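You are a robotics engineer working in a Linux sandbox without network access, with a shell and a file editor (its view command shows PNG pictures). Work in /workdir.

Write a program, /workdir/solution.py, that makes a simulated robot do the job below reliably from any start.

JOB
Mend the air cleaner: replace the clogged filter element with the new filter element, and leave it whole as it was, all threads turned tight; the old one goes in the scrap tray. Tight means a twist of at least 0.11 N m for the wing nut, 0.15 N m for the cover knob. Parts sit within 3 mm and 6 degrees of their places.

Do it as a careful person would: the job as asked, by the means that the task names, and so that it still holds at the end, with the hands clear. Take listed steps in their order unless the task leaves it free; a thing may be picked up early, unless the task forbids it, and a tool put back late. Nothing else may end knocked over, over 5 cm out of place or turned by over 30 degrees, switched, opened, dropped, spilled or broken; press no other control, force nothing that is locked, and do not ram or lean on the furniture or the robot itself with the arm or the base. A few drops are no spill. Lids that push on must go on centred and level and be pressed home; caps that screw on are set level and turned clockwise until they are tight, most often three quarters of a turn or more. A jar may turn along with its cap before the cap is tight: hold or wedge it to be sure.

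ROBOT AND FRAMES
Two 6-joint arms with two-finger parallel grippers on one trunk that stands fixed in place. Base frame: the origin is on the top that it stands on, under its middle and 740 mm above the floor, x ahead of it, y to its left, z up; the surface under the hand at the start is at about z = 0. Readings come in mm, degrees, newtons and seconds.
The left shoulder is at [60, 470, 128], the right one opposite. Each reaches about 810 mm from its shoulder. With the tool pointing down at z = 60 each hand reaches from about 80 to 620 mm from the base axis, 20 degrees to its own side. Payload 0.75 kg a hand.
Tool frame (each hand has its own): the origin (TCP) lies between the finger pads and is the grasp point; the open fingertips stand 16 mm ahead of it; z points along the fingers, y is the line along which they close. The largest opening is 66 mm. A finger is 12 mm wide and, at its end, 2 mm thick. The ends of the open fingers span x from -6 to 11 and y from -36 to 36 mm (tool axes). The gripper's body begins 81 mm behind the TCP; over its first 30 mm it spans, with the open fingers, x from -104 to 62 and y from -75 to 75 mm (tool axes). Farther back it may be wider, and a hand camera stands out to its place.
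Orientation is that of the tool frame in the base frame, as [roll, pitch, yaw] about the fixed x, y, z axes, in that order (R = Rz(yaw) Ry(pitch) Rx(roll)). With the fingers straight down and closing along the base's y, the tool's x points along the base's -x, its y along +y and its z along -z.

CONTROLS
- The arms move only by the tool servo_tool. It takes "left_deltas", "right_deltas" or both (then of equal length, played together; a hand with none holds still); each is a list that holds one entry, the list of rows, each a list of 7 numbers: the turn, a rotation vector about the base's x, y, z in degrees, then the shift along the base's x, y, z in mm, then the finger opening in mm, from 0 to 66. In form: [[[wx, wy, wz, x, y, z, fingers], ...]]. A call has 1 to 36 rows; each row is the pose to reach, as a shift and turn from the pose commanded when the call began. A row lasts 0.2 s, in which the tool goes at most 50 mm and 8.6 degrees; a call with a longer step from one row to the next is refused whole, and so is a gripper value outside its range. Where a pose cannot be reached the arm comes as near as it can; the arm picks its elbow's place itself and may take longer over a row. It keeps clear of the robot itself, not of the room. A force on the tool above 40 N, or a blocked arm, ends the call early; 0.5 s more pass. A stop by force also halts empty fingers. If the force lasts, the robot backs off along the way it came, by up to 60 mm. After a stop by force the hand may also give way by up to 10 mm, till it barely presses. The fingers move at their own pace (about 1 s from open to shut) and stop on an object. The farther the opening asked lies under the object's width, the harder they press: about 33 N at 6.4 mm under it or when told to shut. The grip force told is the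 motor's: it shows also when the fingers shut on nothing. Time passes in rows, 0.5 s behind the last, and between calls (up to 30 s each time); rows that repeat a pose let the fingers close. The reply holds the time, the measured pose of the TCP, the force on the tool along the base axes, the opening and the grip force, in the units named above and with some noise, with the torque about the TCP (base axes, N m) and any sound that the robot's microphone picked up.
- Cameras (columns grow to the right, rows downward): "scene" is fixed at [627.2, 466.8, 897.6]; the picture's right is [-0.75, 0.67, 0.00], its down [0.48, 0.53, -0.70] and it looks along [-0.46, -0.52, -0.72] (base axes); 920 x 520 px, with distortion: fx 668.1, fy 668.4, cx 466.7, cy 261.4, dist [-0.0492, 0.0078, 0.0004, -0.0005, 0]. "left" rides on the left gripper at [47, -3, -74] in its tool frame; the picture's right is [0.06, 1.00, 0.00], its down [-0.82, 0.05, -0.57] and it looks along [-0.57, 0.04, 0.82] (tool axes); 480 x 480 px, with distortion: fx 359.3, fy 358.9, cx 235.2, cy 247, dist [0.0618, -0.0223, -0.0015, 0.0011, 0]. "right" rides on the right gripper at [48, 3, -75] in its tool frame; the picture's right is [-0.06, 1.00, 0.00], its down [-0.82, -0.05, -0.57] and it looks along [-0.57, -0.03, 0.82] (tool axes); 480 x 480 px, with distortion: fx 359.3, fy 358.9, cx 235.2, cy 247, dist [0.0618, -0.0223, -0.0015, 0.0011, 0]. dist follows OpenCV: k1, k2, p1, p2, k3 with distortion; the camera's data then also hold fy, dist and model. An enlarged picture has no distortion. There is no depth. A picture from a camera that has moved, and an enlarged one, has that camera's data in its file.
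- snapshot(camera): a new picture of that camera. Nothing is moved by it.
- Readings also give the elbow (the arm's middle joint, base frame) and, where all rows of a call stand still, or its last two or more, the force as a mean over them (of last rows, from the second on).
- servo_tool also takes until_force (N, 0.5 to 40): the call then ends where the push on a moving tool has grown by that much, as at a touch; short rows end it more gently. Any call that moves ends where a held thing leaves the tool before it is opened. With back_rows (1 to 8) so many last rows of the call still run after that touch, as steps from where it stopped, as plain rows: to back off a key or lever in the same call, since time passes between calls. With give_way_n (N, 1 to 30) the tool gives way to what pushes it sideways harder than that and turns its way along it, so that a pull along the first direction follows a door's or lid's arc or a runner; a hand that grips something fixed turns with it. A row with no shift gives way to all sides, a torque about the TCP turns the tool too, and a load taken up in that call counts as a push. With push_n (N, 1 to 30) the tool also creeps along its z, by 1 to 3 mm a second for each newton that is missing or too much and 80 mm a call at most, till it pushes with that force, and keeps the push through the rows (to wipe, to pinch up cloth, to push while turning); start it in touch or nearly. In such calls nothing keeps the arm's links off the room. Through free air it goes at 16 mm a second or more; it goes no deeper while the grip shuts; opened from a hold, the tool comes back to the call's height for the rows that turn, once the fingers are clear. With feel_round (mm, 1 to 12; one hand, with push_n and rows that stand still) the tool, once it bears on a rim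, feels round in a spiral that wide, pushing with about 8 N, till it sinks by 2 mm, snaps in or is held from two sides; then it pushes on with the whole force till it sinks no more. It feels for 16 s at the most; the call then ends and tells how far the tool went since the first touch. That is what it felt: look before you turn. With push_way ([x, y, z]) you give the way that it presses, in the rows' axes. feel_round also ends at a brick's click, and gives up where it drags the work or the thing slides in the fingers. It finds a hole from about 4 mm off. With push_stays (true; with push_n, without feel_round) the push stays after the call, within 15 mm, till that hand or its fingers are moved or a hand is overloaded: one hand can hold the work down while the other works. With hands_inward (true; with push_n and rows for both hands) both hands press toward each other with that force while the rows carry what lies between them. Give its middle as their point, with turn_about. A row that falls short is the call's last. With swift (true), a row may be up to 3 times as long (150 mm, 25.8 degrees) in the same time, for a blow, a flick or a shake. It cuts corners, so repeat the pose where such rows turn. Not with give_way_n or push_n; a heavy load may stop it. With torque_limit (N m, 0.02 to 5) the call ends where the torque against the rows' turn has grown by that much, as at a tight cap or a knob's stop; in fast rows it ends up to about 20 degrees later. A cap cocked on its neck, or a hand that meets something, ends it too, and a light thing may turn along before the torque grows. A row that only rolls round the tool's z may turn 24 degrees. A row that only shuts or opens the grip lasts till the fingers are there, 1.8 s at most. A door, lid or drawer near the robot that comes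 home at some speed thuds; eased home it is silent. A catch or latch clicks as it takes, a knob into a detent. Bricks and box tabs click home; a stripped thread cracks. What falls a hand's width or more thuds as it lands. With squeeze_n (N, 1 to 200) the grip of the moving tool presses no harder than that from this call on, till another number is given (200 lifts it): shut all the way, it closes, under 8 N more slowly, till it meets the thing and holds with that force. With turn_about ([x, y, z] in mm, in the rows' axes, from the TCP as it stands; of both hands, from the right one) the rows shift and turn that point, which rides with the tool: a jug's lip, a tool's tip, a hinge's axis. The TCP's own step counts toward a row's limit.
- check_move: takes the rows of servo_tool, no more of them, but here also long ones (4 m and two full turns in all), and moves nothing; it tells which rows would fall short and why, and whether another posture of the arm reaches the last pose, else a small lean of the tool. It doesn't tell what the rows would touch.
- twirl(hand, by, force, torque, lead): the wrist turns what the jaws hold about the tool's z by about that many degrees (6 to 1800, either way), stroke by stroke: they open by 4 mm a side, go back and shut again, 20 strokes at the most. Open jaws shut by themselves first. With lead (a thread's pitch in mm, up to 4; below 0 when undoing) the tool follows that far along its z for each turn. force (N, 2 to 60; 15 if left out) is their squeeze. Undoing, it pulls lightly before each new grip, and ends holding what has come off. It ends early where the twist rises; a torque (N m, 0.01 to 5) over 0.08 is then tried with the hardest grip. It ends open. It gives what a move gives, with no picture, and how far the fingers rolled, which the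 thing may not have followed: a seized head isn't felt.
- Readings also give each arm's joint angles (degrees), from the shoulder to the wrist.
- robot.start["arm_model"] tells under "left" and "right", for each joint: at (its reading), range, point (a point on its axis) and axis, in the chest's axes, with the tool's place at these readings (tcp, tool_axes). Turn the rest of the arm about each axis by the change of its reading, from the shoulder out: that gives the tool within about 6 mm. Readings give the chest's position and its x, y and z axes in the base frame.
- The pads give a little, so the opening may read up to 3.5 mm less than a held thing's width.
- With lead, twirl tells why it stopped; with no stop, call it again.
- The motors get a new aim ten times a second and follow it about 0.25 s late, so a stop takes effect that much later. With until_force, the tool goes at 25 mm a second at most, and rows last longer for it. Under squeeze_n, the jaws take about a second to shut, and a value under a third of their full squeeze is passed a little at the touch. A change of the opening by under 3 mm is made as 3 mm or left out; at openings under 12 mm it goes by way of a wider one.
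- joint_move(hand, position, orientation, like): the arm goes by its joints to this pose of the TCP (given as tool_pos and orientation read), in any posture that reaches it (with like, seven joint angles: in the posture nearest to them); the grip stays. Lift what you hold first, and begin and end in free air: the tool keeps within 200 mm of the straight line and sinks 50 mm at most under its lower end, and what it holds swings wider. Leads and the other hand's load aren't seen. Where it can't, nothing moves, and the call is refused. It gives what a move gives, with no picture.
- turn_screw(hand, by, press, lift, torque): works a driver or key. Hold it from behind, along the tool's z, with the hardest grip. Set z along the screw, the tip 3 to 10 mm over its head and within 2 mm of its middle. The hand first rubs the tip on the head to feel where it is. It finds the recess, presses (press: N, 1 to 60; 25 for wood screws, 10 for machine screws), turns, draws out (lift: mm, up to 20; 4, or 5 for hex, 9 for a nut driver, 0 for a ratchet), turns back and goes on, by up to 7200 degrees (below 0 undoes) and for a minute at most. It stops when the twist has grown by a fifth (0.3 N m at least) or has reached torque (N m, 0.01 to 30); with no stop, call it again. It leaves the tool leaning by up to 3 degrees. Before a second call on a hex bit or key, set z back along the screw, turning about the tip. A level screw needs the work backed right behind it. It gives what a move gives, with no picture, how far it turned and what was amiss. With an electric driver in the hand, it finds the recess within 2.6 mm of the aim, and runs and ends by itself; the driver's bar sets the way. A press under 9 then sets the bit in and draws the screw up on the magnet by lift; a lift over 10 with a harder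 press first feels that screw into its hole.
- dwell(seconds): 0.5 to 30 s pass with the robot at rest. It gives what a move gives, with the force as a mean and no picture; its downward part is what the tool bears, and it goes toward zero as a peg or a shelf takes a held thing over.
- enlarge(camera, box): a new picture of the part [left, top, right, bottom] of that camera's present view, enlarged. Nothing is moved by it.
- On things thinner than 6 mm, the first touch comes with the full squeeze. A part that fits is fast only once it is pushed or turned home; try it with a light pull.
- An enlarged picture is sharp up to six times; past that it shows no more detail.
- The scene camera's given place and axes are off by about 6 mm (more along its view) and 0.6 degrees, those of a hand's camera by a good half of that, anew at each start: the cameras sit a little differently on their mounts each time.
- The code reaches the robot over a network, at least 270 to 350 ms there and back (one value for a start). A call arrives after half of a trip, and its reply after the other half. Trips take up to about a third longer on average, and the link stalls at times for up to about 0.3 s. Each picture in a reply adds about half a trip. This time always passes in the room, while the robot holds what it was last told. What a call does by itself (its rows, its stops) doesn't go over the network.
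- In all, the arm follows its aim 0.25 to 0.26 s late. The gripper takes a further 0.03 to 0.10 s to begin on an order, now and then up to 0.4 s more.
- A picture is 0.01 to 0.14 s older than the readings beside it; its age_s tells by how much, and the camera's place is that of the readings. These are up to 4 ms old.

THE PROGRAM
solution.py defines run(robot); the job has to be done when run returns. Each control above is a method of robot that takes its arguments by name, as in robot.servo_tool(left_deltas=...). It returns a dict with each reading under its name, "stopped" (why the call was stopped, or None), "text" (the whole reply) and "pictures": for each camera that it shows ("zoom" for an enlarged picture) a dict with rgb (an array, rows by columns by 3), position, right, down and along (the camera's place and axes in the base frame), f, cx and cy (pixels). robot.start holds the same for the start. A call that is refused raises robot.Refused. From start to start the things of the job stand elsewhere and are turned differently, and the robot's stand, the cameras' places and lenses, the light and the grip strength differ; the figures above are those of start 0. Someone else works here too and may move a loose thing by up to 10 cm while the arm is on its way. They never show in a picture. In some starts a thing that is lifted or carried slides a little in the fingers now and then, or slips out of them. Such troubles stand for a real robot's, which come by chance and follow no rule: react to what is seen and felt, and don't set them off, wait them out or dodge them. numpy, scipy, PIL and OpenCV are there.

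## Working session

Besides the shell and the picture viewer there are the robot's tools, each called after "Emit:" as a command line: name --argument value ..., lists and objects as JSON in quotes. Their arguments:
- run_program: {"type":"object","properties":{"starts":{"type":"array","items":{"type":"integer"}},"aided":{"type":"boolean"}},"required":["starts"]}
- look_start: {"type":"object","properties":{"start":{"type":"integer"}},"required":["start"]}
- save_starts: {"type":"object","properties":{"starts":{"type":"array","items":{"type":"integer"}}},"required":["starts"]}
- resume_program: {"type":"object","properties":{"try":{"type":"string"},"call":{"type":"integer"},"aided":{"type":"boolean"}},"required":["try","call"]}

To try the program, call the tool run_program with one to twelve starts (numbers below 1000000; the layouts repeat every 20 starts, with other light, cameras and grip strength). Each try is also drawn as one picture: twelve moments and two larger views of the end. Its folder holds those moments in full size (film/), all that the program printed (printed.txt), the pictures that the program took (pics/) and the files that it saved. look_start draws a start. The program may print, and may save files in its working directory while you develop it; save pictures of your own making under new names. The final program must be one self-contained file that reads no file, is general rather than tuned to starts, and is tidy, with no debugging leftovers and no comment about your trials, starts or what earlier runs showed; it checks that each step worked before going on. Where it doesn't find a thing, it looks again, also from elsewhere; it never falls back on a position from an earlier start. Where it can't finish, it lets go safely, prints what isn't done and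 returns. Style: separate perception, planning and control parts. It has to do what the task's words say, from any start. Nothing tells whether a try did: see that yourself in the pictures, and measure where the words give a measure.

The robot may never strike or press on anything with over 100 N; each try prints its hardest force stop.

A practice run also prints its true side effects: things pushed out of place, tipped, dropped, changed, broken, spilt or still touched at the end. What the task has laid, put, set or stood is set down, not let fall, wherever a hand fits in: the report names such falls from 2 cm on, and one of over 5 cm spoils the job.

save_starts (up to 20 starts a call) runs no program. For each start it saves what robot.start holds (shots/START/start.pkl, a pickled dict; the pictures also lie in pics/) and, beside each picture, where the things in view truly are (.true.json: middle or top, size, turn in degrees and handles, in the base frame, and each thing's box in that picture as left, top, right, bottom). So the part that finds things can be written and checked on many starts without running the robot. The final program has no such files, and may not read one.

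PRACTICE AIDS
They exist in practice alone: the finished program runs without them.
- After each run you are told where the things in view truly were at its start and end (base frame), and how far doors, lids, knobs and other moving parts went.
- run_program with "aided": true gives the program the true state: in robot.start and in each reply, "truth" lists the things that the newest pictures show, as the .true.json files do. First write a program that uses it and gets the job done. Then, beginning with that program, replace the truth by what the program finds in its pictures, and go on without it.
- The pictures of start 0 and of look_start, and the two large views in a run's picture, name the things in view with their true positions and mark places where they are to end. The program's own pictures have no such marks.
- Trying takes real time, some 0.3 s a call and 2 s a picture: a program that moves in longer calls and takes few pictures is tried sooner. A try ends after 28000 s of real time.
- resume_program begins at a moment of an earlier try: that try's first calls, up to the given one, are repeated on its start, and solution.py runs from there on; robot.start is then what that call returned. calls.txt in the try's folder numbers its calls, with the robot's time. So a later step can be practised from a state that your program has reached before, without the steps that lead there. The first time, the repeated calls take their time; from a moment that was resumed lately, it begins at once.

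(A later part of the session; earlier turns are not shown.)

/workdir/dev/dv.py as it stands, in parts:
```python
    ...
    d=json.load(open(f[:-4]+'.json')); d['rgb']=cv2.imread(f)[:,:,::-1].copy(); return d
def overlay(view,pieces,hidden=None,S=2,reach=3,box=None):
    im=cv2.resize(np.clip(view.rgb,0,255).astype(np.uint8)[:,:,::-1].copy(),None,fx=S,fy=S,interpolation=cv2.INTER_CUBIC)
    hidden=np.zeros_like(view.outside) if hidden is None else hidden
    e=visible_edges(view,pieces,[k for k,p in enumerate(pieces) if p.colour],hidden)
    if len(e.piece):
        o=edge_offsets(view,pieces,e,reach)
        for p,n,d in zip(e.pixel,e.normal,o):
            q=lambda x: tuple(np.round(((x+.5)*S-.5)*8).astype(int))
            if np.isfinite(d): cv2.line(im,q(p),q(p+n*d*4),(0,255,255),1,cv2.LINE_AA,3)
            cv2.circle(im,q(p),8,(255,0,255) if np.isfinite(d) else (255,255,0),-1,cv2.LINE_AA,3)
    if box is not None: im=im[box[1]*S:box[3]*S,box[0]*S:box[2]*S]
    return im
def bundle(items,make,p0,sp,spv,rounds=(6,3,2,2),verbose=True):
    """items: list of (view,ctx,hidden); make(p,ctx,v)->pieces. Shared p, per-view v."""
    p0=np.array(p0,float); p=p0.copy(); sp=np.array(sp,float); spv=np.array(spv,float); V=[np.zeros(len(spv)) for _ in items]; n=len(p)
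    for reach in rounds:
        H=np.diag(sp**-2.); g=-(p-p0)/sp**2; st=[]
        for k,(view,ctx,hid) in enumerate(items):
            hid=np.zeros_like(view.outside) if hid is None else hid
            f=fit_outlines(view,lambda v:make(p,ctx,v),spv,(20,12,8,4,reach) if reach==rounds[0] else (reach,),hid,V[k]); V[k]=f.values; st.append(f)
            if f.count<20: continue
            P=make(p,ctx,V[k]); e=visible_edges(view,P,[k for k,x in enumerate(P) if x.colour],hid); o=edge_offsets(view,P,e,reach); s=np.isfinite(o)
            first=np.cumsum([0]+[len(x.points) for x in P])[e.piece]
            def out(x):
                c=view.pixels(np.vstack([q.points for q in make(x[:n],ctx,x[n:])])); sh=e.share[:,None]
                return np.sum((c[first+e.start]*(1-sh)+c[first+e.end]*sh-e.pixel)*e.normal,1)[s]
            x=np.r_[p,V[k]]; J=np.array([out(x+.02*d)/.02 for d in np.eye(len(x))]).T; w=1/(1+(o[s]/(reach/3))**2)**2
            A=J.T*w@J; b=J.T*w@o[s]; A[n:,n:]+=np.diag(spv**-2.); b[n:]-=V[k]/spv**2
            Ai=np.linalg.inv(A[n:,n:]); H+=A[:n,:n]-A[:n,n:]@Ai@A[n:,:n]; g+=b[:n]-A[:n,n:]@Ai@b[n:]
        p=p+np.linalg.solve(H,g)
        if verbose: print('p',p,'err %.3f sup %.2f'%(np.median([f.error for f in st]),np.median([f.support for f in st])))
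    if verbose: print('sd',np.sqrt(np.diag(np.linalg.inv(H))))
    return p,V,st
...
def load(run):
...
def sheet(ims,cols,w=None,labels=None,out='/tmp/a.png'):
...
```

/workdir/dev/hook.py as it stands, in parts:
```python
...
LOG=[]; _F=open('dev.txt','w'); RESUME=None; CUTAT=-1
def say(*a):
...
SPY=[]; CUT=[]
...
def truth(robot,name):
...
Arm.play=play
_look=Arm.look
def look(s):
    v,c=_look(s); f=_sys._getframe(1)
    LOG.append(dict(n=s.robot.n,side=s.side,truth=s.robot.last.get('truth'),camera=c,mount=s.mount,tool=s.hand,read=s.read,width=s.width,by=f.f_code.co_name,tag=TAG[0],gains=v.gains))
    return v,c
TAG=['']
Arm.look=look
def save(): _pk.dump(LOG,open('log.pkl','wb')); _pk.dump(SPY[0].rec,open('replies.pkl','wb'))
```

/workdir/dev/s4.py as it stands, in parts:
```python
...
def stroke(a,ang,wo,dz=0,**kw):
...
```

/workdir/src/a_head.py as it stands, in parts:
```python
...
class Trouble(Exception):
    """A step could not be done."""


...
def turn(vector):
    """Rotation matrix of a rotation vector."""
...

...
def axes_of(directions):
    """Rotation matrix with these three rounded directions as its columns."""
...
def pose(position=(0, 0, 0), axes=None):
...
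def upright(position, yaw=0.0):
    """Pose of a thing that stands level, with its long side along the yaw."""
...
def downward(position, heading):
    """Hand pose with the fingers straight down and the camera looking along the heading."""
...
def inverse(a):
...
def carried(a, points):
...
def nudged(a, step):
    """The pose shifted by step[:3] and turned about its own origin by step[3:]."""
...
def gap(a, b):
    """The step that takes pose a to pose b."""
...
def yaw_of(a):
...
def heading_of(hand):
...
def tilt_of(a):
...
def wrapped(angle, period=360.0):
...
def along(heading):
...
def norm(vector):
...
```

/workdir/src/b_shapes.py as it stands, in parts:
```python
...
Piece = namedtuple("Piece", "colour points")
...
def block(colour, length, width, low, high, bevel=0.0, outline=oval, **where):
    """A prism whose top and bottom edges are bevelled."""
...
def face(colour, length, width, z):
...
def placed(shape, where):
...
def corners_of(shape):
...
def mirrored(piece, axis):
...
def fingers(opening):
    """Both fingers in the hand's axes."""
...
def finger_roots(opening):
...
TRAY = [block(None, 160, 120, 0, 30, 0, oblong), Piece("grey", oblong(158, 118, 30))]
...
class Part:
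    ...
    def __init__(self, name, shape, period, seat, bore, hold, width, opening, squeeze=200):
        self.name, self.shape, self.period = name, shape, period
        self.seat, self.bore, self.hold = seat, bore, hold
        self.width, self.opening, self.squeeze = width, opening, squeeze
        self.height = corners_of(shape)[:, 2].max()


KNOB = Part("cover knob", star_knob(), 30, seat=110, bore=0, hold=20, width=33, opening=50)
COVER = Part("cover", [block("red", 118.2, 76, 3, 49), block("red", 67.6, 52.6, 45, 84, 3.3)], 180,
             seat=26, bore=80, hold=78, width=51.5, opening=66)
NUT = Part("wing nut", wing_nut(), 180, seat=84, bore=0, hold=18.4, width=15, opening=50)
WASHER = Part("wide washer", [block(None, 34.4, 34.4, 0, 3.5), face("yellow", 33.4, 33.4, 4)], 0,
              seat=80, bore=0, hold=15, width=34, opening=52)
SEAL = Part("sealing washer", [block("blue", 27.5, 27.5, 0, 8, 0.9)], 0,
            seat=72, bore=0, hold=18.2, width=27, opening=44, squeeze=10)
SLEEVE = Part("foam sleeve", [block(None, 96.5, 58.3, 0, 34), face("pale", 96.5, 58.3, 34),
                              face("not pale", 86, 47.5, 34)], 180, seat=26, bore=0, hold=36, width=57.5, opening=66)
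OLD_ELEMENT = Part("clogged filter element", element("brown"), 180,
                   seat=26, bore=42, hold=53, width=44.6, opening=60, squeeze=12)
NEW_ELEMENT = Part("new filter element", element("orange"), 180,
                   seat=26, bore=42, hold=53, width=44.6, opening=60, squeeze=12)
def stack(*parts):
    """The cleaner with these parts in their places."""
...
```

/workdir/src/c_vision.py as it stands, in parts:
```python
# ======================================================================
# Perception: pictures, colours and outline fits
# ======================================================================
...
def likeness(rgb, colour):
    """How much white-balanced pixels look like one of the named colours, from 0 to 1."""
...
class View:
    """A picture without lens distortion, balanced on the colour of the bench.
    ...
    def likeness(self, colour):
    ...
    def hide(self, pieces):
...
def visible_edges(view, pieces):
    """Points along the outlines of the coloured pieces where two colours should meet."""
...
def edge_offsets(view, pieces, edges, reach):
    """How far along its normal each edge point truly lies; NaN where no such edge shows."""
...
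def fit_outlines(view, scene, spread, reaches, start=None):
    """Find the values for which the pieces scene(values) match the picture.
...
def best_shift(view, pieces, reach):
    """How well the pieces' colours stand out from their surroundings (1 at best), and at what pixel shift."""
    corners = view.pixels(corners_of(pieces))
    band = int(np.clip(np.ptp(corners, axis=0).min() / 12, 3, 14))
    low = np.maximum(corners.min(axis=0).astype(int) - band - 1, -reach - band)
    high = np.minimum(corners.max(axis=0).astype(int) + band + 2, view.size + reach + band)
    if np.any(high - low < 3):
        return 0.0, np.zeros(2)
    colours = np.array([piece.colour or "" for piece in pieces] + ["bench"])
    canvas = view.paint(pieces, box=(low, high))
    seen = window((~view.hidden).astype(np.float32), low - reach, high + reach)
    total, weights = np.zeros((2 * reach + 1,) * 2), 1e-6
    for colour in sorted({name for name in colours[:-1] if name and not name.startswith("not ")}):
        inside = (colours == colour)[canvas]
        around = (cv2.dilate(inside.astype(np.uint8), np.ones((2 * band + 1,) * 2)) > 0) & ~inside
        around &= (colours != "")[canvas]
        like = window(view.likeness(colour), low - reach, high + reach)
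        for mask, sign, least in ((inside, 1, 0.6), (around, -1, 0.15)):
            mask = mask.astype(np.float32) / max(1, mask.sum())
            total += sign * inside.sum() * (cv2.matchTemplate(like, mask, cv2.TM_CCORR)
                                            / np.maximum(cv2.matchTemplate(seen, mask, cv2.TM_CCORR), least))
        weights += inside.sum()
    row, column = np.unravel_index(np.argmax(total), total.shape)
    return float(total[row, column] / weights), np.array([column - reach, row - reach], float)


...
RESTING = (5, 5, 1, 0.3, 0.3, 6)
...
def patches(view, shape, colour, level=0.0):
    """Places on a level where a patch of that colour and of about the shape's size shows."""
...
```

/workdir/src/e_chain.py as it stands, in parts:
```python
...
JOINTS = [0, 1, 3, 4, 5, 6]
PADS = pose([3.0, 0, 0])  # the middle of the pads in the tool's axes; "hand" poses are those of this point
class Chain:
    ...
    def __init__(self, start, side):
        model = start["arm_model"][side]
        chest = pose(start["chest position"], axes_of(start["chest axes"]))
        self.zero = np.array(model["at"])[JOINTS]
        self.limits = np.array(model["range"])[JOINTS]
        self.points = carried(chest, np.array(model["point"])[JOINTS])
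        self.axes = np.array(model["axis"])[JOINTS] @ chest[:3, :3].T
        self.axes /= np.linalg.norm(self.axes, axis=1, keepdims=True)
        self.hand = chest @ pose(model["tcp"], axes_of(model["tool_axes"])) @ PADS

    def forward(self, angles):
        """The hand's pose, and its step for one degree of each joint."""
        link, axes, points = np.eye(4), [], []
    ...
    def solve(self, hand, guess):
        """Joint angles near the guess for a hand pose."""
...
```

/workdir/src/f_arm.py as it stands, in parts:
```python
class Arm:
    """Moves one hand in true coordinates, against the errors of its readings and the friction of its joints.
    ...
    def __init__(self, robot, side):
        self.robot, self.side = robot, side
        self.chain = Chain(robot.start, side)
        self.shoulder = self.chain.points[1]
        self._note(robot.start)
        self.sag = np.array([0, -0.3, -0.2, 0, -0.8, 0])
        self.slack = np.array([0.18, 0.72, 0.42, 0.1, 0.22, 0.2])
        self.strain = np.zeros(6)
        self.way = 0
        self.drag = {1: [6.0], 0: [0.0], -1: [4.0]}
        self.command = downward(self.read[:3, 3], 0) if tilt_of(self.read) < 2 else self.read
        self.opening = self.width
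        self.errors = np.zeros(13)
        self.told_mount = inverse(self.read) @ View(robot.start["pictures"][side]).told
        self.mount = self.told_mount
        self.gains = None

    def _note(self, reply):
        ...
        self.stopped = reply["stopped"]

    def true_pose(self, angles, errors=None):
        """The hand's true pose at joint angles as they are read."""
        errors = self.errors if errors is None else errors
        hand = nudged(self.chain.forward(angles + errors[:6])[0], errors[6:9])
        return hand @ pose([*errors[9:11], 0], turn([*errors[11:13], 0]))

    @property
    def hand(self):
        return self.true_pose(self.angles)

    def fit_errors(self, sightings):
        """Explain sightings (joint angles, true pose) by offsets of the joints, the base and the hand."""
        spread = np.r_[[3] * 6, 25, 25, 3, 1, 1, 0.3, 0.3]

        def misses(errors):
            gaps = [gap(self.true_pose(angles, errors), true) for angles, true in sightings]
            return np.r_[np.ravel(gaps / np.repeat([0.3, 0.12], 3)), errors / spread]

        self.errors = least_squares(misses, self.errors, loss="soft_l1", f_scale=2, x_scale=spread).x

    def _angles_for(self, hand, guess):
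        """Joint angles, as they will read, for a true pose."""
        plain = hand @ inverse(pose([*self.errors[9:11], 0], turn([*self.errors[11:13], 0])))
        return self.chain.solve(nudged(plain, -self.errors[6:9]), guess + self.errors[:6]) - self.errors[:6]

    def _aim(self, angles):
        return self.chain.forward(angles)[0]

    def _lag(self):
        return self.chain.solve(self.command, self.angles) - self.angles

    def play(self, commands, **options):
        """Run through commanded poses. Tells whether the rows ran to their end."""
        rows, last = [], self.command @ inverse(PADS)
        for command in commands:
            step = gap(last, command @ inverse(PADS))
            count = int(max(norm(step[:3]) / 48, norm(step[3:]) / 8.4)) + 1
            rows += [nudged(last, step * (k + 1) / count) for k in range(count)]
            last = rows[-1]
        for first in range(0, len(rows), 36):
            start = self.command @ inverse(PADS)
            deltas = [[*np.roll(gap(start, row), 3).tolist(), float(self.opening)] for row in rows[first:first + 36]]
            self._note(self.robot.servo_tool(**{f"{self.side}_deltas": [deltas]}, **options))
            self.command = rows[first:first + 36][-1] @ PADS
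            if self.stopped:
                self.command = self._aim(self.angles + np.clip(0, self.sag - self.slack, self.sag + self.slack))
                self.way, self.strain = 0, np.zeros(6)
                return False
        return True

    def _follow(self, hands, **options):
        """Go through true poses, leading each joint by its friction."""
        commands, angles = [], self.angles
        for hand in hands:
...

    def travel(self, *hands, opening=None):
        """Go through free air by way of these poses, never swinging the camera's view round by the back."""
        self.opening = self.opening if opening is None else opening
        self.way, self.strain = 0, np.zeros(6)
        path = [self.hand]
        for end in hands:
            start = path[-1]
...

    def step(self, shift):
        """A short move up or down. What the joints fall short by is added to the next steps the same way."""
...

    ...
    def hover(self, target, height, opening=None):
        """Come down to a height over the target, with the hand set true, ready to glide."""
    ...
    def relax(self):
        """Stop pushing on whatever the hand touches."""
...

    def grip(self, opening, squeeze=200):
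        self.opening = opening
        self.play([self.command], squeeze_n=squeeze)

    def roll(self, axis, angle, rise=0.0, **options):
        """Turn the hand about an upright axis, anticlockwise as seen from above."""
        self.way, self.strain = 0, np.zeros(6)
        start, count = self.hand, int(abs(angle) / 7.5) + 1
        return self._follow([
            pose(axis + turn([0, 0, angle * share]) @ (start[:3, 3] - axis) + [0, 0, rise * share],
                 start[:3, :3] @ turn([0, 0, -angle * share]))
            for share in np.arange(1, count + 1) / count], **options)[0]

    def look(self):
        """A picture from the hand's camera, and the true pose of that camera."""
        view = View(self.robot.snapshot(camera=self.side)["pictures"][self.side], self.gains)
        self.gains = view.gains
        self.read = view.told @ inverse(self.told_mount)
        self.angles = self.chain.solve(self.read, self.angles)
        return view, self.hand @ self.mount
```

```bash
cd /workdir; python3 - <<'E'
p='/workdir/src/a_head.py'; s=open(p).read()
s=s.replace('''    """A step could not be done."""
''','''    """A step could not be done."""
''')
open(p,'w').write(s)
p='/workdir/src/f_arm.py'; s=open(p).read()
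s=s.replace('''        self.shoulder = self.chain.points[1]
''','')
s=s.replace('''View(robot.start["pictures"][side]).told
        self.mount = self.told_mount
        self.gains = None
''','''View(robot.start["pictures"][side]).camera
        self.mount = None
        self.gains = None
        self.part, self.held = None, None
''')
s=s.replace('''    def fit_errors(self''','''    @property
    def shoulder(self):
        return self.chain.points[1] + self.errors[6:9]

    def bearing(self, position):
        """The direction from the shoulder to a position."""
        x, y, _ = position - self.shoulder
        return np.degrees(np.arctan2(y, x))

    def twist(self, hand):
        return wrapped(heading_of(hand) - self.bearing(hand[:3, 3]))

    def reach_left(self, position):
        """How much farther the arm could stretch with the fingers straight down at a position."""
        return self.chain.span - norm(position + [0, 0, self.chain.hand_length] - self.shoulder)

    def within_reach(self, hand):
        """The pose, drawn toward the shoulder as far as needed."""
        inward = -3 * along(self.bearing(hand[:3, 3]))
        for _ in range(100):
            if self.reach_left(hand[:3, 3]) < 8:
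                hand = nudged(hand, inward)
        return hand

    def fit_errors(self''')
s=s.replace('''            count = int(max(norm(step[:3]) / 48, norm(step[3:]) / 8.4)) + 1
''','''            count = int(max(norm(step[:3]) / 48, norm(step[3:]) / (25 if options.get("swift") else 8.4))) + 1
''')
s=s.replace('''                self.way, self.strain = 0, np.zeros(6)
                return False
        return True
''','''                self.way, self.strain = 0, np.zeros(6)
                break
        if self.part and (self.width < self.part.width - 6 or "left the tool" in (self.stopped or "")):
            part, self.part = self.part, None
            raise Trouble(f"the {part.name} left the fingers")
        return not self.stopped
''')
a=s.index('    def travel('); b=s.index('    def step(')
s=s[:a]+'''    def travel(self, *hands, opening=None, pace=7):
        """Go through free air by way of these poses, never rolling the wrist through its end stop."""
        self.opening = self.opening if opening is None else opening
        self.way, self.strain = 0, np.zeros(6)
        path = [self.hand]
        for end in hands:
            start = path[-1]
            leans = [inverse(downward(p[:3, 3], heading_of(p))) @ p for p in (start, end)]
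            lean = gap(*leans)[3:]
            swing = self.twist(end) - self.twist(start) + wrapped(self.bearing(end[:3, 3]) - self.bearing(start[:3, 3]))
            count = int(max(norm(end[:3, 3] - start[:3, 3]) / 30, (abs(swing) + norm(lean)) / pace)) + 1
            path += [downward(start[:3, 3] * (1 - share) + end[:3, 3] * share, heading_of(start) + swing * share)
                     @ nudged(leans[0], np.r_[0, 0, 0, lean * share]) for share in np.arange(1, count + 1) / count]
        if not self._follow(path[1:], swift=pace > 8)[0]:
            raise Trouble(f"the {self.side} hand was stopped on its way")

'''+s[b:]
a=s.index('    def grip(')
s=s[:a]+'''    def grip(self, opening, squeeze=200):
        self.opening = opening
        self.play([self.command], squeeze_n=squeeze)

    def grasp(self, part, where):
        """Shut the fingers on a part that lies at that pose."""
        self.grip(0, part.squeeze)
        if abs(self.width - part.width) > 3:
            raise Trouble(f"the fingers missed the {part.name}")
        held = inverse(self.hand) @ where
        yaw = yaw_of(where) - heading_of(self.hand)
        yaw = yaw - wrapped(yaw, 180) if part.flat else yaw if part.period else 0
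        self.part, self.held = part, pose(held[:3, 3] * [1, 0, 1], np.diag([-1.0, 1.0, -1.0]) @ turn([0, 0, yaw]))

    def release(self, opening):
        self.part = None
        self.relax()
        self.grip(opening)

    def roll(self, axis, angle, rise=0.0, press=0.0, pace=7.5, **options):
        """Turn the hand about an upright axis, anticlockwise as seen from above, aiming press mm too low."""
        self.way, self.strain = 0, np.zeros(6)
        start, count = self.hand, int(abs(angle) / pace) + 1
        return self._follow([
            pose(axis + turn([0, 0, angle * share]) @ (start[:3, 3] - axis) + [0, 0, rise * share - press],
                 start[:3, :3] @ turn([0, 0, -angle * share]))
            for share in np.arange(1, count + 1) / count], swift=pace > 8, **options)[0]

    def wind(self, angle):
        """Turn the hand's aim clockwise a little further. Returns the torque against that."""
        self.play([self.command @ pose(axes=turn([0, 0, angle]))])
        return self.torque[2]

    def look(self):
        """A view from the hand's camera, with the fingers masked."""
        view = View(self.robot.snapshot(camera=self.side)["pictures"][self.side], self.gains)
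        self.gains = view.gains
        self.read = view.camera @ inverse(self.told_mount)
        self.angles = self.chain.solve(self.read, self.angles)
        if self.mount is None:
            self.mount = fit_mount(view, self.told_mount, self.width)
        view.camera = self.hand @ self.mount
        view.hide(placed(fingers(self.width) + finger_roots(self.width), self.hand))
        return view
'''
open(p,'w').write(s)
p='/workdir/src/e_chain.py'; s=open(p).read()
s=s.replace('''axes_of(model["tool_axes"])) @ PADS
''','''axes_of(model["tool_axes"])) @ PADS
        self.span = norm(self.points[2] - self.points[1]) + norm(self.points[4] - self.points[2])
        self.hand_length = norm(self.hand[:3, 3] - self.points[4])
''').replace('''        self.limits = np.array(model["range"])[JOINTS]
''','')
open(p,'w').write(s)
p='/workdir/src/b_shapes.py'; s=open(p).read()
s=s.replace('''        self.height = corners_of(shape)[:, 2].max()
''','''        self.height = corners_of(shape)[:, 2].max()
        self.flat = period == 180 and width > 40  # the fingers line up with its sides
        self.colour = next(piece.colour for piece in shape if piece.colour)
''')
open(p,'w').write(s)
p='/workdir/src/c_vision.py'; s=open(p).read()
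s+='''

def find(view, shape, colour, period, near=None, spread=RESTING):
    """The pose of a shape that stands on the bench anywhere in the view, or None."""
    places = patches(view, shape, colour)
    if near is not None:
        places.sort(key=lambda place: norm(place - near[:3, 3]))
    radius = np.ptp(corners_of(shape)[:, 1]) / 2
    for place in places[:8]:
        sighting = locate(view, shape, upright(place, 0 if near is None else yaw_of(near)), radius, period, spread)
        if convincing(sighting):
            return sighting.pose
    return None


def convincing(sighting):
    return sighting.contrast > 0.5 and sighting.support > 0.55


def fit_mount(view, told, opening):
    """The camera's true pose on the hand, from where the fingers show."""
    fit = fit_outlines(view, lambda step: placed(fingers(opening), view.camera @ inverse(nudged(told, step))),
                       [3, 3, 3, 0.3, 0.3, 0.3], (25, 25, 12, 6, 3, 2))
    return nudged(told, fit.values)
'''
open(p,'w').write(s)
E
cat > src/d_plan.py <<'E'


# ======================================================================
# Planning: free room on the bench
# ======================================================================

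CELL = 5
CORNER = np.array([-300, -750])
TALL = 500.0


def hand_boxes(opening):
    """The room that a hand needs: least x, greatest x, half width (hand's axes) and height of the underside."""
    return [(-10, 10, opening / 2 + 8, -17), (-17, 15, opening / 2 + 18, 5), (-28, 24, opening / 2 + 34, 30),
            (20, 85, 32, 55), (-108, 60, 78, 76)]


def bench_opening(part):
    return min(66.0, part.width + 24)


class Bench:
    """A map of heights. Where no bare wood has been seen, something tall is taken to stand."""

    def __init__(self):
        self.cells = np.moveaxis(np.mgrid[:200, :300], 0, -1) * CELL + CORNER
        self.bare = np.zeros(self.cells.shape[:2], bool)
        self.things = {}

    def add_view(self, view):
        points = np.c_[self.cells.reshape(-1, 2), np.zeros(self.bare.size)]
        pixels = view.pixels(points).astype(np.float32).reshape(self.cells.shape)
        wood = cv2.remap(view.likeness("wood"), pixels, None, cv2.INTER_LINEAR) > 0.5
        steep = np.linalg.norm(self.cells - view.camera[:2, 3], axis=2) < 1.8 * view.camera[2, 3]
        self.bare |= cv2.morphologyEx((wood & steep).astype(np.uint8), cv2.MORPH_OPEN, np.ones((3, 3))) > 0

    def _footprint(self, points):
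        mask = np.zeros(self.bare.shape, np.uint8)
        cv2.fillConvexPoly(mask, cv2.convexHull(np.round((points[:, :2] - CORNER)[:, ::-1] / CELL).astype(np.int32)), 1)
        return mask

    def put(self, name, shape):
        """Note a thing. The bench counts as bare under it and right around it."""
        self.things[name] = shape
        self.bare |= cv2.dilate(self._footprint(corners_of(shape)), np.ones((9, 9))) > 0

    def obstacles(self, without=None):
        """Points (x, y, height) of all that is not bare."""
        bare = cv2.morphologyEx(self.bare.astype(np.uint8), cv2.MORPH_CLOSE, np.ones((7, 7)))
        heights = np.where(bare, 0.0, TALL)
        for name, shape in self.things.items():
            for piece in shape if name != without else []:
                heights = np.maximum(heights, self._footprint(piece.points) * piece.points[:, 2].max())
        return np.c_[self.cells[heights > 0], heights[heights > 0]]


def clearance(obstacles, hand, boxes):
    """The least sideways distance from the boxes of a hand to what stands higher than their undersides."""
    near = obstacles[np.abs(obstacles[:, :2] - hand[:2, 3]).max(axis=1) < 180]
    x, y = ((near[:, :2] - hand[:2, 3]) @ hand[:2, :2]).T
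    return min(np.min(np.maximum.reduce([low - x, x - high, np.abs(y) - half])[near[:, 2] > hand[2, 3] + underside],
                      initial=50.0) for low, high, half, underside in boxes)


def plan_grip(obstacles, arm, part, where, wanted):
    """The hand's pose for a part at that place: as clear as can be, and near the wanted heading."""
    position = where[:3, 3] + [0, 0, part.hold]
    headings = yaw_of(where) + np.array([0, 180]) if part.period == 180 else wanted + np.arange(-90, 91, 15)
    hands = [downward(position, heading) for heading in headings]
    return max((hand for hand in hands if abs(arm.twist(hand)) < 160), key=lambda hand: (
        min(15.0, clearance(obstacles, hand, hand_boxes(bench_opening(part))))
        - abs(wrapped(heading_of(hand) - wanted)) / 30))


def plan_place(obstacles, arms, part, heading, near):
    """A roomy place for a part, close to a point, where each of the arms can take it."""
    length, width, _ = np.ptp(corners_of(part.shape), axis=0)
    room = 60 if part.height > 60 else 35
    outline = [(-length / 2, length / 2, width / 2, -TALL)]
    positions = np.array([[x, y, 0.0] for x in range(40, 500, 10) for y in range(-400, 401, 10)])
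    best, best_score = None, -np.inf
    for position in positions[np.argsort(np.linalg.norm(positions - near, axis=1))]:
        distance = norm(position - near)
        if -distance < best_score:
            break
        top = position + [0, 0, part.hold + 66]
        if any(arm.reach_left(top) < 8 or norm((top - arm.shoulder)[:2]) < 210 for arm in arms):
            continue
        hands = [downward(position + [0, 0, part.hold], arm.bearing(top) + wrapped(heading - arm.bearing(top), 180))
                 for arm in arms]
        free = min(clearance(obstacles, hand, hand_boxes(bench_opening(part))) for hand in hands)
        apart = clearance(obstacles, hands[0], outline)
        score = 20 * min(0, free - 15) + 8 * min(0, apart - room) - distance
        if free > 0 and apart > 8 and score > best_score:
            best, best_score = upright(position, heading), score
    if best is None:
        raise Trouble(f"there is no room for the {part.name}")
    return best
E
sed -i 's/initial=50.0/initial=60.0/' src/d_plan.py
cat > src/g_job.py <<'E'


# ======================================================================
# The job
# ======================================================================

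CLOSED = stack(COVER, KNOB)
LOOSELY = (10, 10, 10, 3, 3, 6)
CLEAR_HEIGHT = 140.0


class Job:
    def __init__(self, robot):
        self.robot = robot
        self.arms = [Arm(robot, side) for side in ("left", "right")]
        self.bench = Bench()
        self.places = {}
        self.turns = {}
        self.arm = self.helper = self.cleaner = self.axis = self.heading = self.tray = None

    # ---- Moving about ----

    def withdraw(self, arm):
        """Take a hand to its own side of the bench."""
        side = np.sign(arm.shoulder[1])
        self.fly(arm, downward([220, side * 380, 280], -side * 45))

    def fly(self, arm, hand, opening=None):
        """Go to a pose by way of a height at which the hand and its load clear everything."""
        start = arm.hand
        height = CLEAR_HEIGHT + (arm.part.hold if arm.part else 25)
        route = []
        if norm((hand - start)[:2, 3]) > 15 or abs(arm.twist(hand) - arm.twist(start)) > 15:
            route = [arm.within_reach(nudged(end, [0, 0, height - end[2, 3]]))
                     for end in (start, hand) if end[2, 3] < height - 2]
        arm.travel(*route, hand, opening=opening)

    def approach(self, arm, hand, height, opening=None):
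        self.fly(arm, nudged(hand, [0, 0, height + 21]), opening)
        arm.hover(hand, height)

    def lookouts(self, arm):
        """Views of an arm's half of the bench."""
        side = np.sign(arm.shoulder[1])
        for x, y in ((170, 390), (340, 380), (310, 170), (150, 200)):
            self.fly(arm, downward([x, side * y, 300], -side * 90), 66)
            yield arm.look()
        self.withdraw(arm)

    def glances(self):
        yield View(self.robot.snapshot(camera="scene")["pictures"]["scene"])
        for arm in self.arms:
            yield from self.lookouts(arm)

    # ---- Getting to know the bench ----

    def survey(self):
        """Find the things, share out the work between the arms and learn the arms' errors."""
        for arm in self.arms:
            self.withdraw(arm)
        cleaner = spare = None
        for view in self.glances():
            cleaner = find(view, CLOSED, "red", 180, spread=LOOSELY) if cleaner is None else cleaner
            spare = find(view, NEW_ELEMENT.shape, "orange", 180, spread=LOOSELY) if spare is None else spare
            if cleaner is not None and spare is not None:
                break
        else:
            raise Trouble("the air cleaner or the new filter element is nowhere to be seen")
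        self.axis = cleaner[:3, 3] * [1, 1, 0]
        self.cleaner = upright(self.axis, yaw_of(cleaner))
        self.arm, self.helper = sorted(self.arms, key=lambda arm: -min(
            arm.reach_left(self.axis), arm.reach_left(spare[:3, 3])))
        self.heading = self.facing(self.arm)
        self.bench.put("cleaner", placed(CLOSED, self.cleaner))
        self.note(NEW_ELEMENT, spare)
        for arm in self.arms:
            self.withdraw(arm)
        for arm in (self.helper, self.arm):
            self.calibrate(arm)
            for view in self.lookouts(arm):
                self.bench.add_view(view)
                self.note(NEW_ELEMENT, find(view, NEW_ELEMENT.shape, "orange", 180))
                self.note_tray(find(view, TRAY, "grey", 180, self.tray))
        if self.tray is None:
            raise Trouble("the scrap tray is nowhere to be seen")

    def facing(self, arm):
        """The heading along the cleaner's long side that leads away from an arm's shoulder."""
        bearing = arm.bearing(self.axis)
        return bearing + wrapped(yaw_of(self.cleaner) - bearing, 180)

    def sweep(self):
        """The least and greatest heading of a screwing stroke. They keep the wrist off its stops and the post."""
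        bearing = self.arm.bearing(self.axis)
        middle = bearing - np.clip(bearing, -65, 65)
        return middle - 90, middle + 90

    def calibrate(self, arm):
        """Look at the cleaner from several sides and fit the arm's errors to how it shows."""
        ahead, side = self.facing(arm), np.sign(arm.shoulder[1])
        posts = [(0, 110, 215), (25, 180, 185), (-25, 170, 185)]
        if arm is self.arm:
            posts += [(-45, 45, 190), (0, 20, 172), (70, 25, 185), (120, 40, 185), (155, 20, 172)]
        sightings = []
        for swing, back, z in posts:
            heading = ahead + side * swing
            self.fly(arm, arm.within_reach(downward(self.axis - back * along(heading) + [0, 0, z], heading)), 66)
            view = arm.look()
            seen = locate(view, CLOSED, self.cleaner, 15 if len(sightings) > 1 else 70, 0 if sightings else 30, LOOSELY)
            if convincing(seen):
                sightings.append((arm.angles, self.cleaner @ inverse(seen.pose) @ arm.hand))
                arm.fit_errors(sightings)
                view.camera = arm.hand @ arm.mount
                self.bench.add_view(view)
        if len(sightings) < 0.6 * len(posts):
            raise Trouble(f"the {arm.side} hand's camera does not make out the air cleaner")

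    def note(self, part, where):
        if where is not None:
            self.places[part] = where
            self.bench.put(part.name, placed(part.shape, where))

    def note_tray(self, where):
        if where is not None:
            self.tray = where
            self.bench.put("tray", placed(TRAY, where))
E
python3 - <<'E'
p='/workdir/dev/hook.py'; s=open(p).read()
a=s.index('_look=Arm.look'); b=s.index("TAG=['']")
s=s[:a]+'''_look=Arm.look
def callers(k=3,skip=('step','_follow','<genexpr>','<listcomp>')):
    f=_sys._getframe(2); st=[]
    while f and len(st)<k and f.f_code.co_name not in('run','<module>'):
        if f.f_code.co_name not in skip: st.append(f.f_code.co_name)
        f=f.f_back
    return '<'.join(st)
def look(s):
    v=_look(s); v.n=s.robot.n
    LOG.append(dict(n=s.robot.n,side=s.side,truth=s.robot.last.get('truth'),camera=v.camera,mount=s.mount,hand=s.hand,read=s.read,width=s.width,by=callers(),tag=s.part.name if s.part else '',gains=v.gains,frame=frame(),seen=[]))
    return v
JOB=[]
def frame():
    """true frame -> the program's frame"""
    if not JOB or JOB[0].cleaner is None: return np.eye(4)
    if len(JOB)<2:
        t=truth(SPY[0],'cleaner cover')
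        if not t: return np.eye(4)
        y=yaw_of(JOB[0].cleaner); JOB.append(JOB[0].cleaner@inverse(upright([*t['centre'][:2],0],y+wrapped(t['yaw']-y,180)))); say('frame',gap(np.eye(4),JOB[1]))
    return JOB[1]
PARTS=(KNOB,COVER,NUT,WASHER,SEAL,SLEEVE,OLD_ELEMENT,NEW_ELEMENT)
_locate=locate
def locate(view,shape,guess,*a,**k):
    r=_locate(view,shape,guess,*a,**k); p=next((p for p in PARTS if p.shape is shape),None)
    name=p.name if p else 'scrap tray' if shape is TRAY else 'stack'; t=truth(SPY[0],'cleaner cover' if name=='cover' else name) if SPY else None; d=''
    if t and t in SPY[0].truth and r.support:
        h=(p.height if p else 30)/2; c=carried(inverse(frame()),carried(r.pose,[0,0,h])); per=p.period if p else 180
        d='ERR %s yaw %.1f tilt %.1f/%s'%(np.round(c-t['centre'],1),wrapped(yaw_of(inverse(frame())@r.pose)-t['yaw'],per) if per else 0,tilt_of(r.pose),t.get('tilt'))
    if r.support or 'find' not in callers(1): say('   SEE',name,callers(2),'c%.2f s%.2f'%r[1:3],np.round(r.pose[:3,3],1),'moved',np.round(gap(guess,r.pose),1),d)
    if LOG and getattr(view,'n',0)==LOG[-1]['n']: LOG[-1]['seen'].append((name,guess,r.pose,r[1:3],a,k))
    return r
_ji=Job.__init__
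def _j(s,robot): JOB[:]=[s]; _ji(s,robot)
Job.__init__=_j
_ti=Trouble.__init__
def _t(s,*a): say('!!! TROUBLE',callers(4),*a); Exception.__init__(s,*a)
Trouble.__init__=_t
'''+s[b:]
s=s.replace("def save(): _pk.dump(LOG,open('log.pkl','wb'));","def save(): _pk.dump(LOG,open('log.pkl','wb')); JOB and _pk.dump(dict(bare=JOB[0].bench.bare,things={k:[tuple(p) for p in v] for k,v in JOB[0].bench.things.items()},errors=[a.errors for a in JOB[0].arms],cleaner=JOB[0].cleaner),open('bench.pkl','wb'));")
open(p,'w').write(s)
p='/workdir/dev/dv.py'; s=open(p).read()
a=s.index('def overlay'); b=s.index('def bundle')
s=s[:a]+'''def overlay(view,pieces,S=2,reach=3,box=None):
    im=cv2.resize(np.clip(view.rgb,0,255).astype(np.uint8)[:,:,::-1].copy(),None,fx=S,fy=S,interpolation=cv2.INTER_CUBIC)
    e=visible_edges(view,pieces)
    if len(e.piece):
        o=edge_offsets(view,pieces,e,reach)
        for p,n,d in zip(e.pixel,e.normal,o):
            q=lambda x: tuple(np.round(((x+.5)*S-.5)*8).astype(int))
            if np.isfinite(d): cv2.line(im,q(p),q(p+n*d*4),(0,255,255),1,cv2.LINE_AA,3)
            cv2.circle(im,q(p),8,(255,0,255) if np.isfinite(d) else (255,255,0),-1,cv2.LINE_AA,3)
    if box is not None: im=im[box[1]*S:box[3]*S,box[0]*S:box[2]*S]
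    return im
def crop(view,pieces,size=300,pad=12):
    q=view.pixels(corners_of(pieces)); c=(q.max(0)+q.min(0))/2; r=int(min(240,(q.max(0)-q.min(0)).max()/2+pad)); S=3 if r<100 else 2 if r<170 else 1
    return cv2.resize(cv2.getRectSubPix(overlay(view,pieces,S=S),(2*S*r,2*S*r),tuple(c*S)),(size,size),interpolation=cv2.INTER_AREA)
def view_of(e):
    v=View(e['pic'],e['gains']); v.camera=e['camera']; hand=e['hand'] if 'hand' in e else e['tool']@PADS
    v.hide(placed(fingers(e['width'])+finger_roots(e['width']),hand)); return v
'''+s[b:]
s=s.replace("for k,(view,ctx,hid) in enumerate(items):\n            hid=np.zeros_like(view.outside) if hid is None else hid\n","for k,(view,ctx) in enumerate(items):\n").replace("else (reach,),hid,V[k])","else (reach,),V[k])").replace("visible_edges(view,P,[k for k,x in enumerate(P) if x.colour],hid)","visible_edges(view,P)").replace("(20,12,8,4,reach)","(8,6,4,reach)")
open(p,'w').write(s)
E
cat > dev/t_nut.py <<'E'
from dv import *
L=load('023'); items=[]
def nut(p):
    crest=[(p[3],p[4]),(p[5],p[6]),(p[7],p[8])]
    sides,top=(np.array([[x,y,z] for x,z in pr for y in(-p[9],p[9])]) for pr in (crest+[(19,12),(7,1)],crest))
    return [block(None,p[0],p[0],0,p[1])]+mirrored(Piece(None,sides),0)+[face('grey',p[0],p[0],p[1]),face('not grey',p[2],p[2],p[1])]+mirrored(Piece('grey',top),0)
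for i in (33,34,39,40,82,83,32,84,31):
    e=L[i]; t=e['T']['wing nut']; v=view_of(e); P=upright([*t['centre'][:2],t['foot_top_z'][0]],t['yaw']); s=locate(v,NUT.shape,P,10,180)
    print(i,s[1:],gap(P,s.pose)); items.append((v,s.pose))
make=lambda p,P,x: placed(nut(p),nudged(P,x))
p,V,st=bundle(items,make,[15.5,7.7,8.5,5.5,8.3,12.5,17.3,17.5,16.5,1.4],[.3,.3,1,1,1,2,1,2,1,.3],[1,1,.4,.3,.3,3],rounds=(4,3,2,2))
sheet([crop(v,make(p,P,x)) for (v,P),x in zip(items,V)],5)
E
cd dev; python3 t_nut.py
```

```text
Traceback (most recent call last):
  File "/workdir/dev/t_nut.py", line 8, in <module>
    e=L[i]; t=e['T']['wing nut']; v=view_of(e); P=upright([*t['centre'][:2],t['foot_top_z'][0]],t['yaw']); s=locate(v,NUT.shape,P,10,180)
                                                                                                             ~~~~~~^^^^^^^^^^^^^^^^^^^^^^
  File "/workdir/src/c_vision.py", line 261, in locate
    scores = [best_shift(view, placed(shape, trial), reach) for trial in trials]
              ~~~~~~~~~~^^^^^^^^^^^^^^^^^^^^^^^^^^^^^^^^^^^
  File "/workdir/src/c_vision.py", line 231, in best_shift
    total += sign * inside.sum() * (cv2.matchTemplate(like, mask, cv2.TM_CCORR)
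                                    ~~~~~~~~~~~~~~~~~^^^^^^^^^^^^^^^^^^^^^^^^^^
cv2.error: OpenCV(4.12.0) /io/opencv/modules/imgproc/src/templmatch.cpp:1168: error: (-215:Assertion failed) (depth == CV_8U || depth == CV_32F) && type == _templ.type() && _img.dims() <= 2 in function 'matchTemplate'
```

View /tmp/a.png

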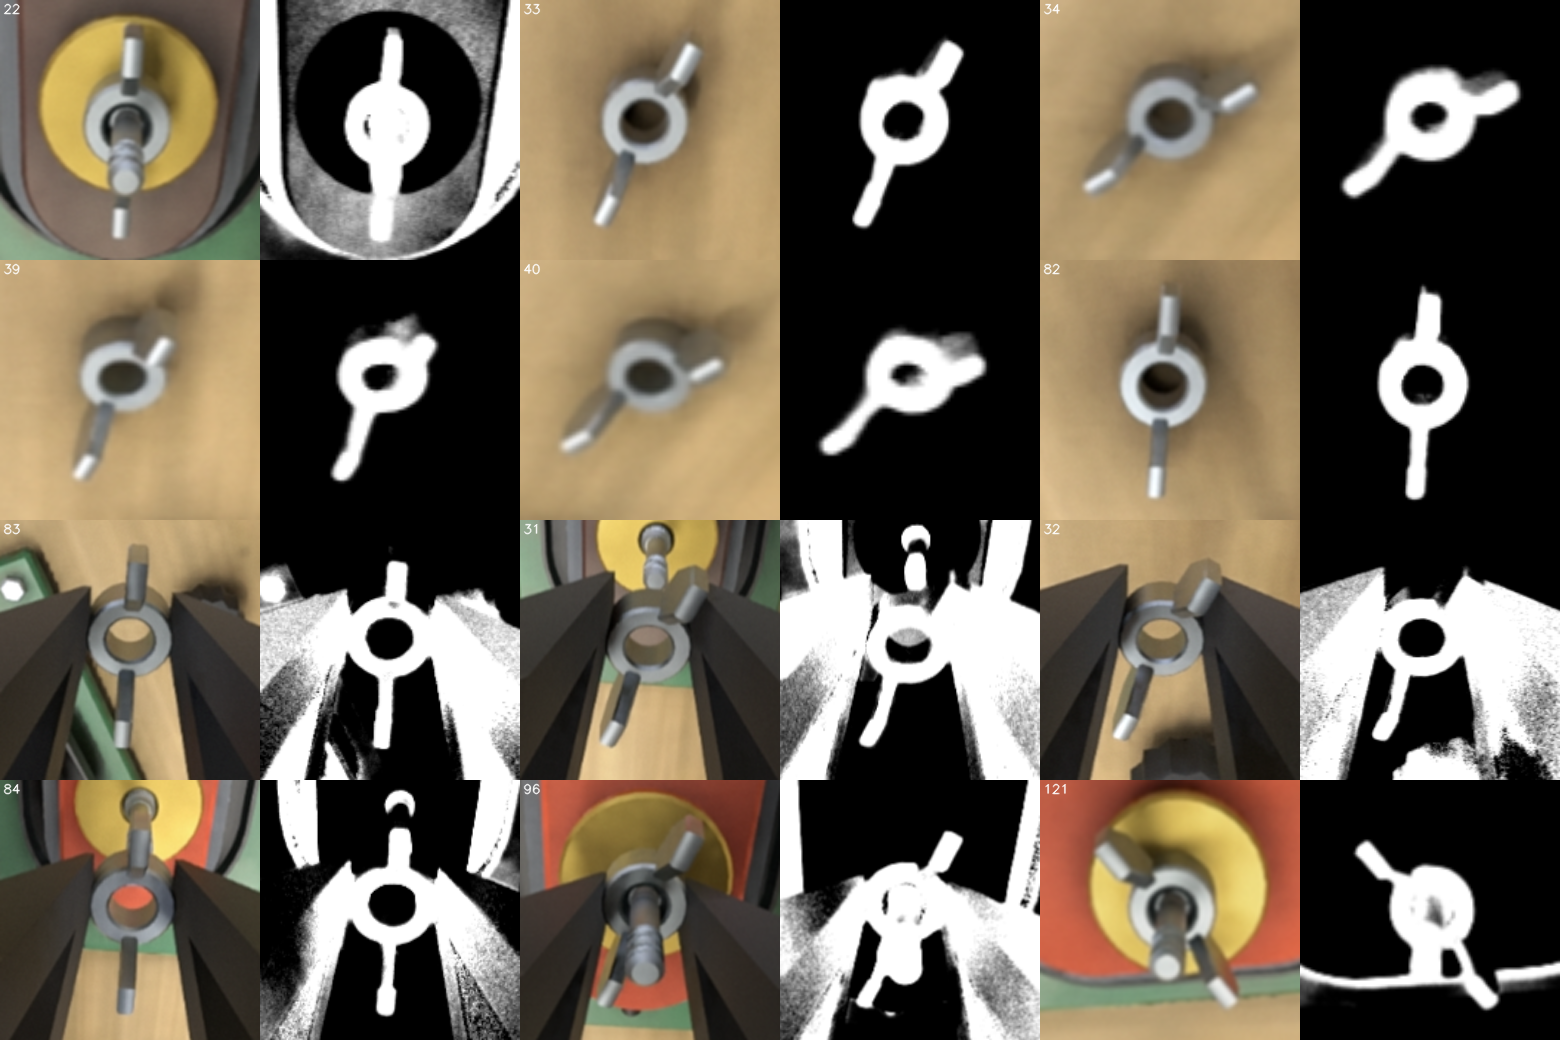

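```bash
cd /workdir; sed -i 's|mask = mask.astype(np.float32) / max(1, mask.sum())|mask = (mask / max(1, mask.sum())).astype(np.float32)|' src/c_vision.py; cd dev; rm -f /tmp/a.png; time python3 t_nut.py
```

```text
33 (0.8360956603172838, np.float64(0.9295774647887324)) [-1.02  1.09  0.61 -0.02  0.06 -0.27]
34 (0.73118156080618, np.float64(0.9166666666666666)) [-0.88  1.21  0.12 -0.02 -0.01  0.72]
39 (0.7285000521553412, np.float64(0.8762886597938144)) [-1.38  1.61  0.03 -0.05 -0.01  0.88]
40 (0.7047745419885975, np.float64(0.8076923076923077)) [-1.06  1.61  0.08 -0.02 -0.    0.25]
82 (0.7731029684116396, np.float64(0.9294871794871795)) [-0.96  1.11  1.05 -0.02  0.02 -0.04]
83 (0.7203398940372907, np.float64(0.6037735849056604)) [ 0.31  1.76  0.65 -0.02  0.01 46.33]
32 (0.8304033946851728, np.float64(0.7569444444444444)) [-1.71  1.14  0.87 -0.04 -0.01  1.32]
84 (0.6906488535315607, np.float64(0.75)) [-0.33 -0.93  1.56  0.06 -0.04 53.91]
31 (0.6925402877114364, np.float64(0.6944444444444444)) [-0.54  0.29  1.47 -0.06 -0.02  2.69]
p [15.77  7.78  8.51  4.98  7.96 12.58 17.12 17.63 17.02  1.4 ] err 0.446 sup 0.82
p [15.84  7.78  8.51  4.51  7.72 12.67 17.16 17.69 17.23  1.4 ] err 0.351 sup 0.88
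p [15.84  7.75  8.52  4.38  7.73 12.89 17.26 17.7  17.27  1.4 ] err 0.312 sup 0.84
p [15.84  7.75  8.52  4.28  7.73 13.02 17.32 17.7  17.28  1.41] err 0.334 sup 0.86
sd [0.07 0.24 0.07 0.09 0.31 0.54 0.53 0.1  0.26 0.04]
real	0m2.367s
user	0m2.408s
sys	0m0.180s
```

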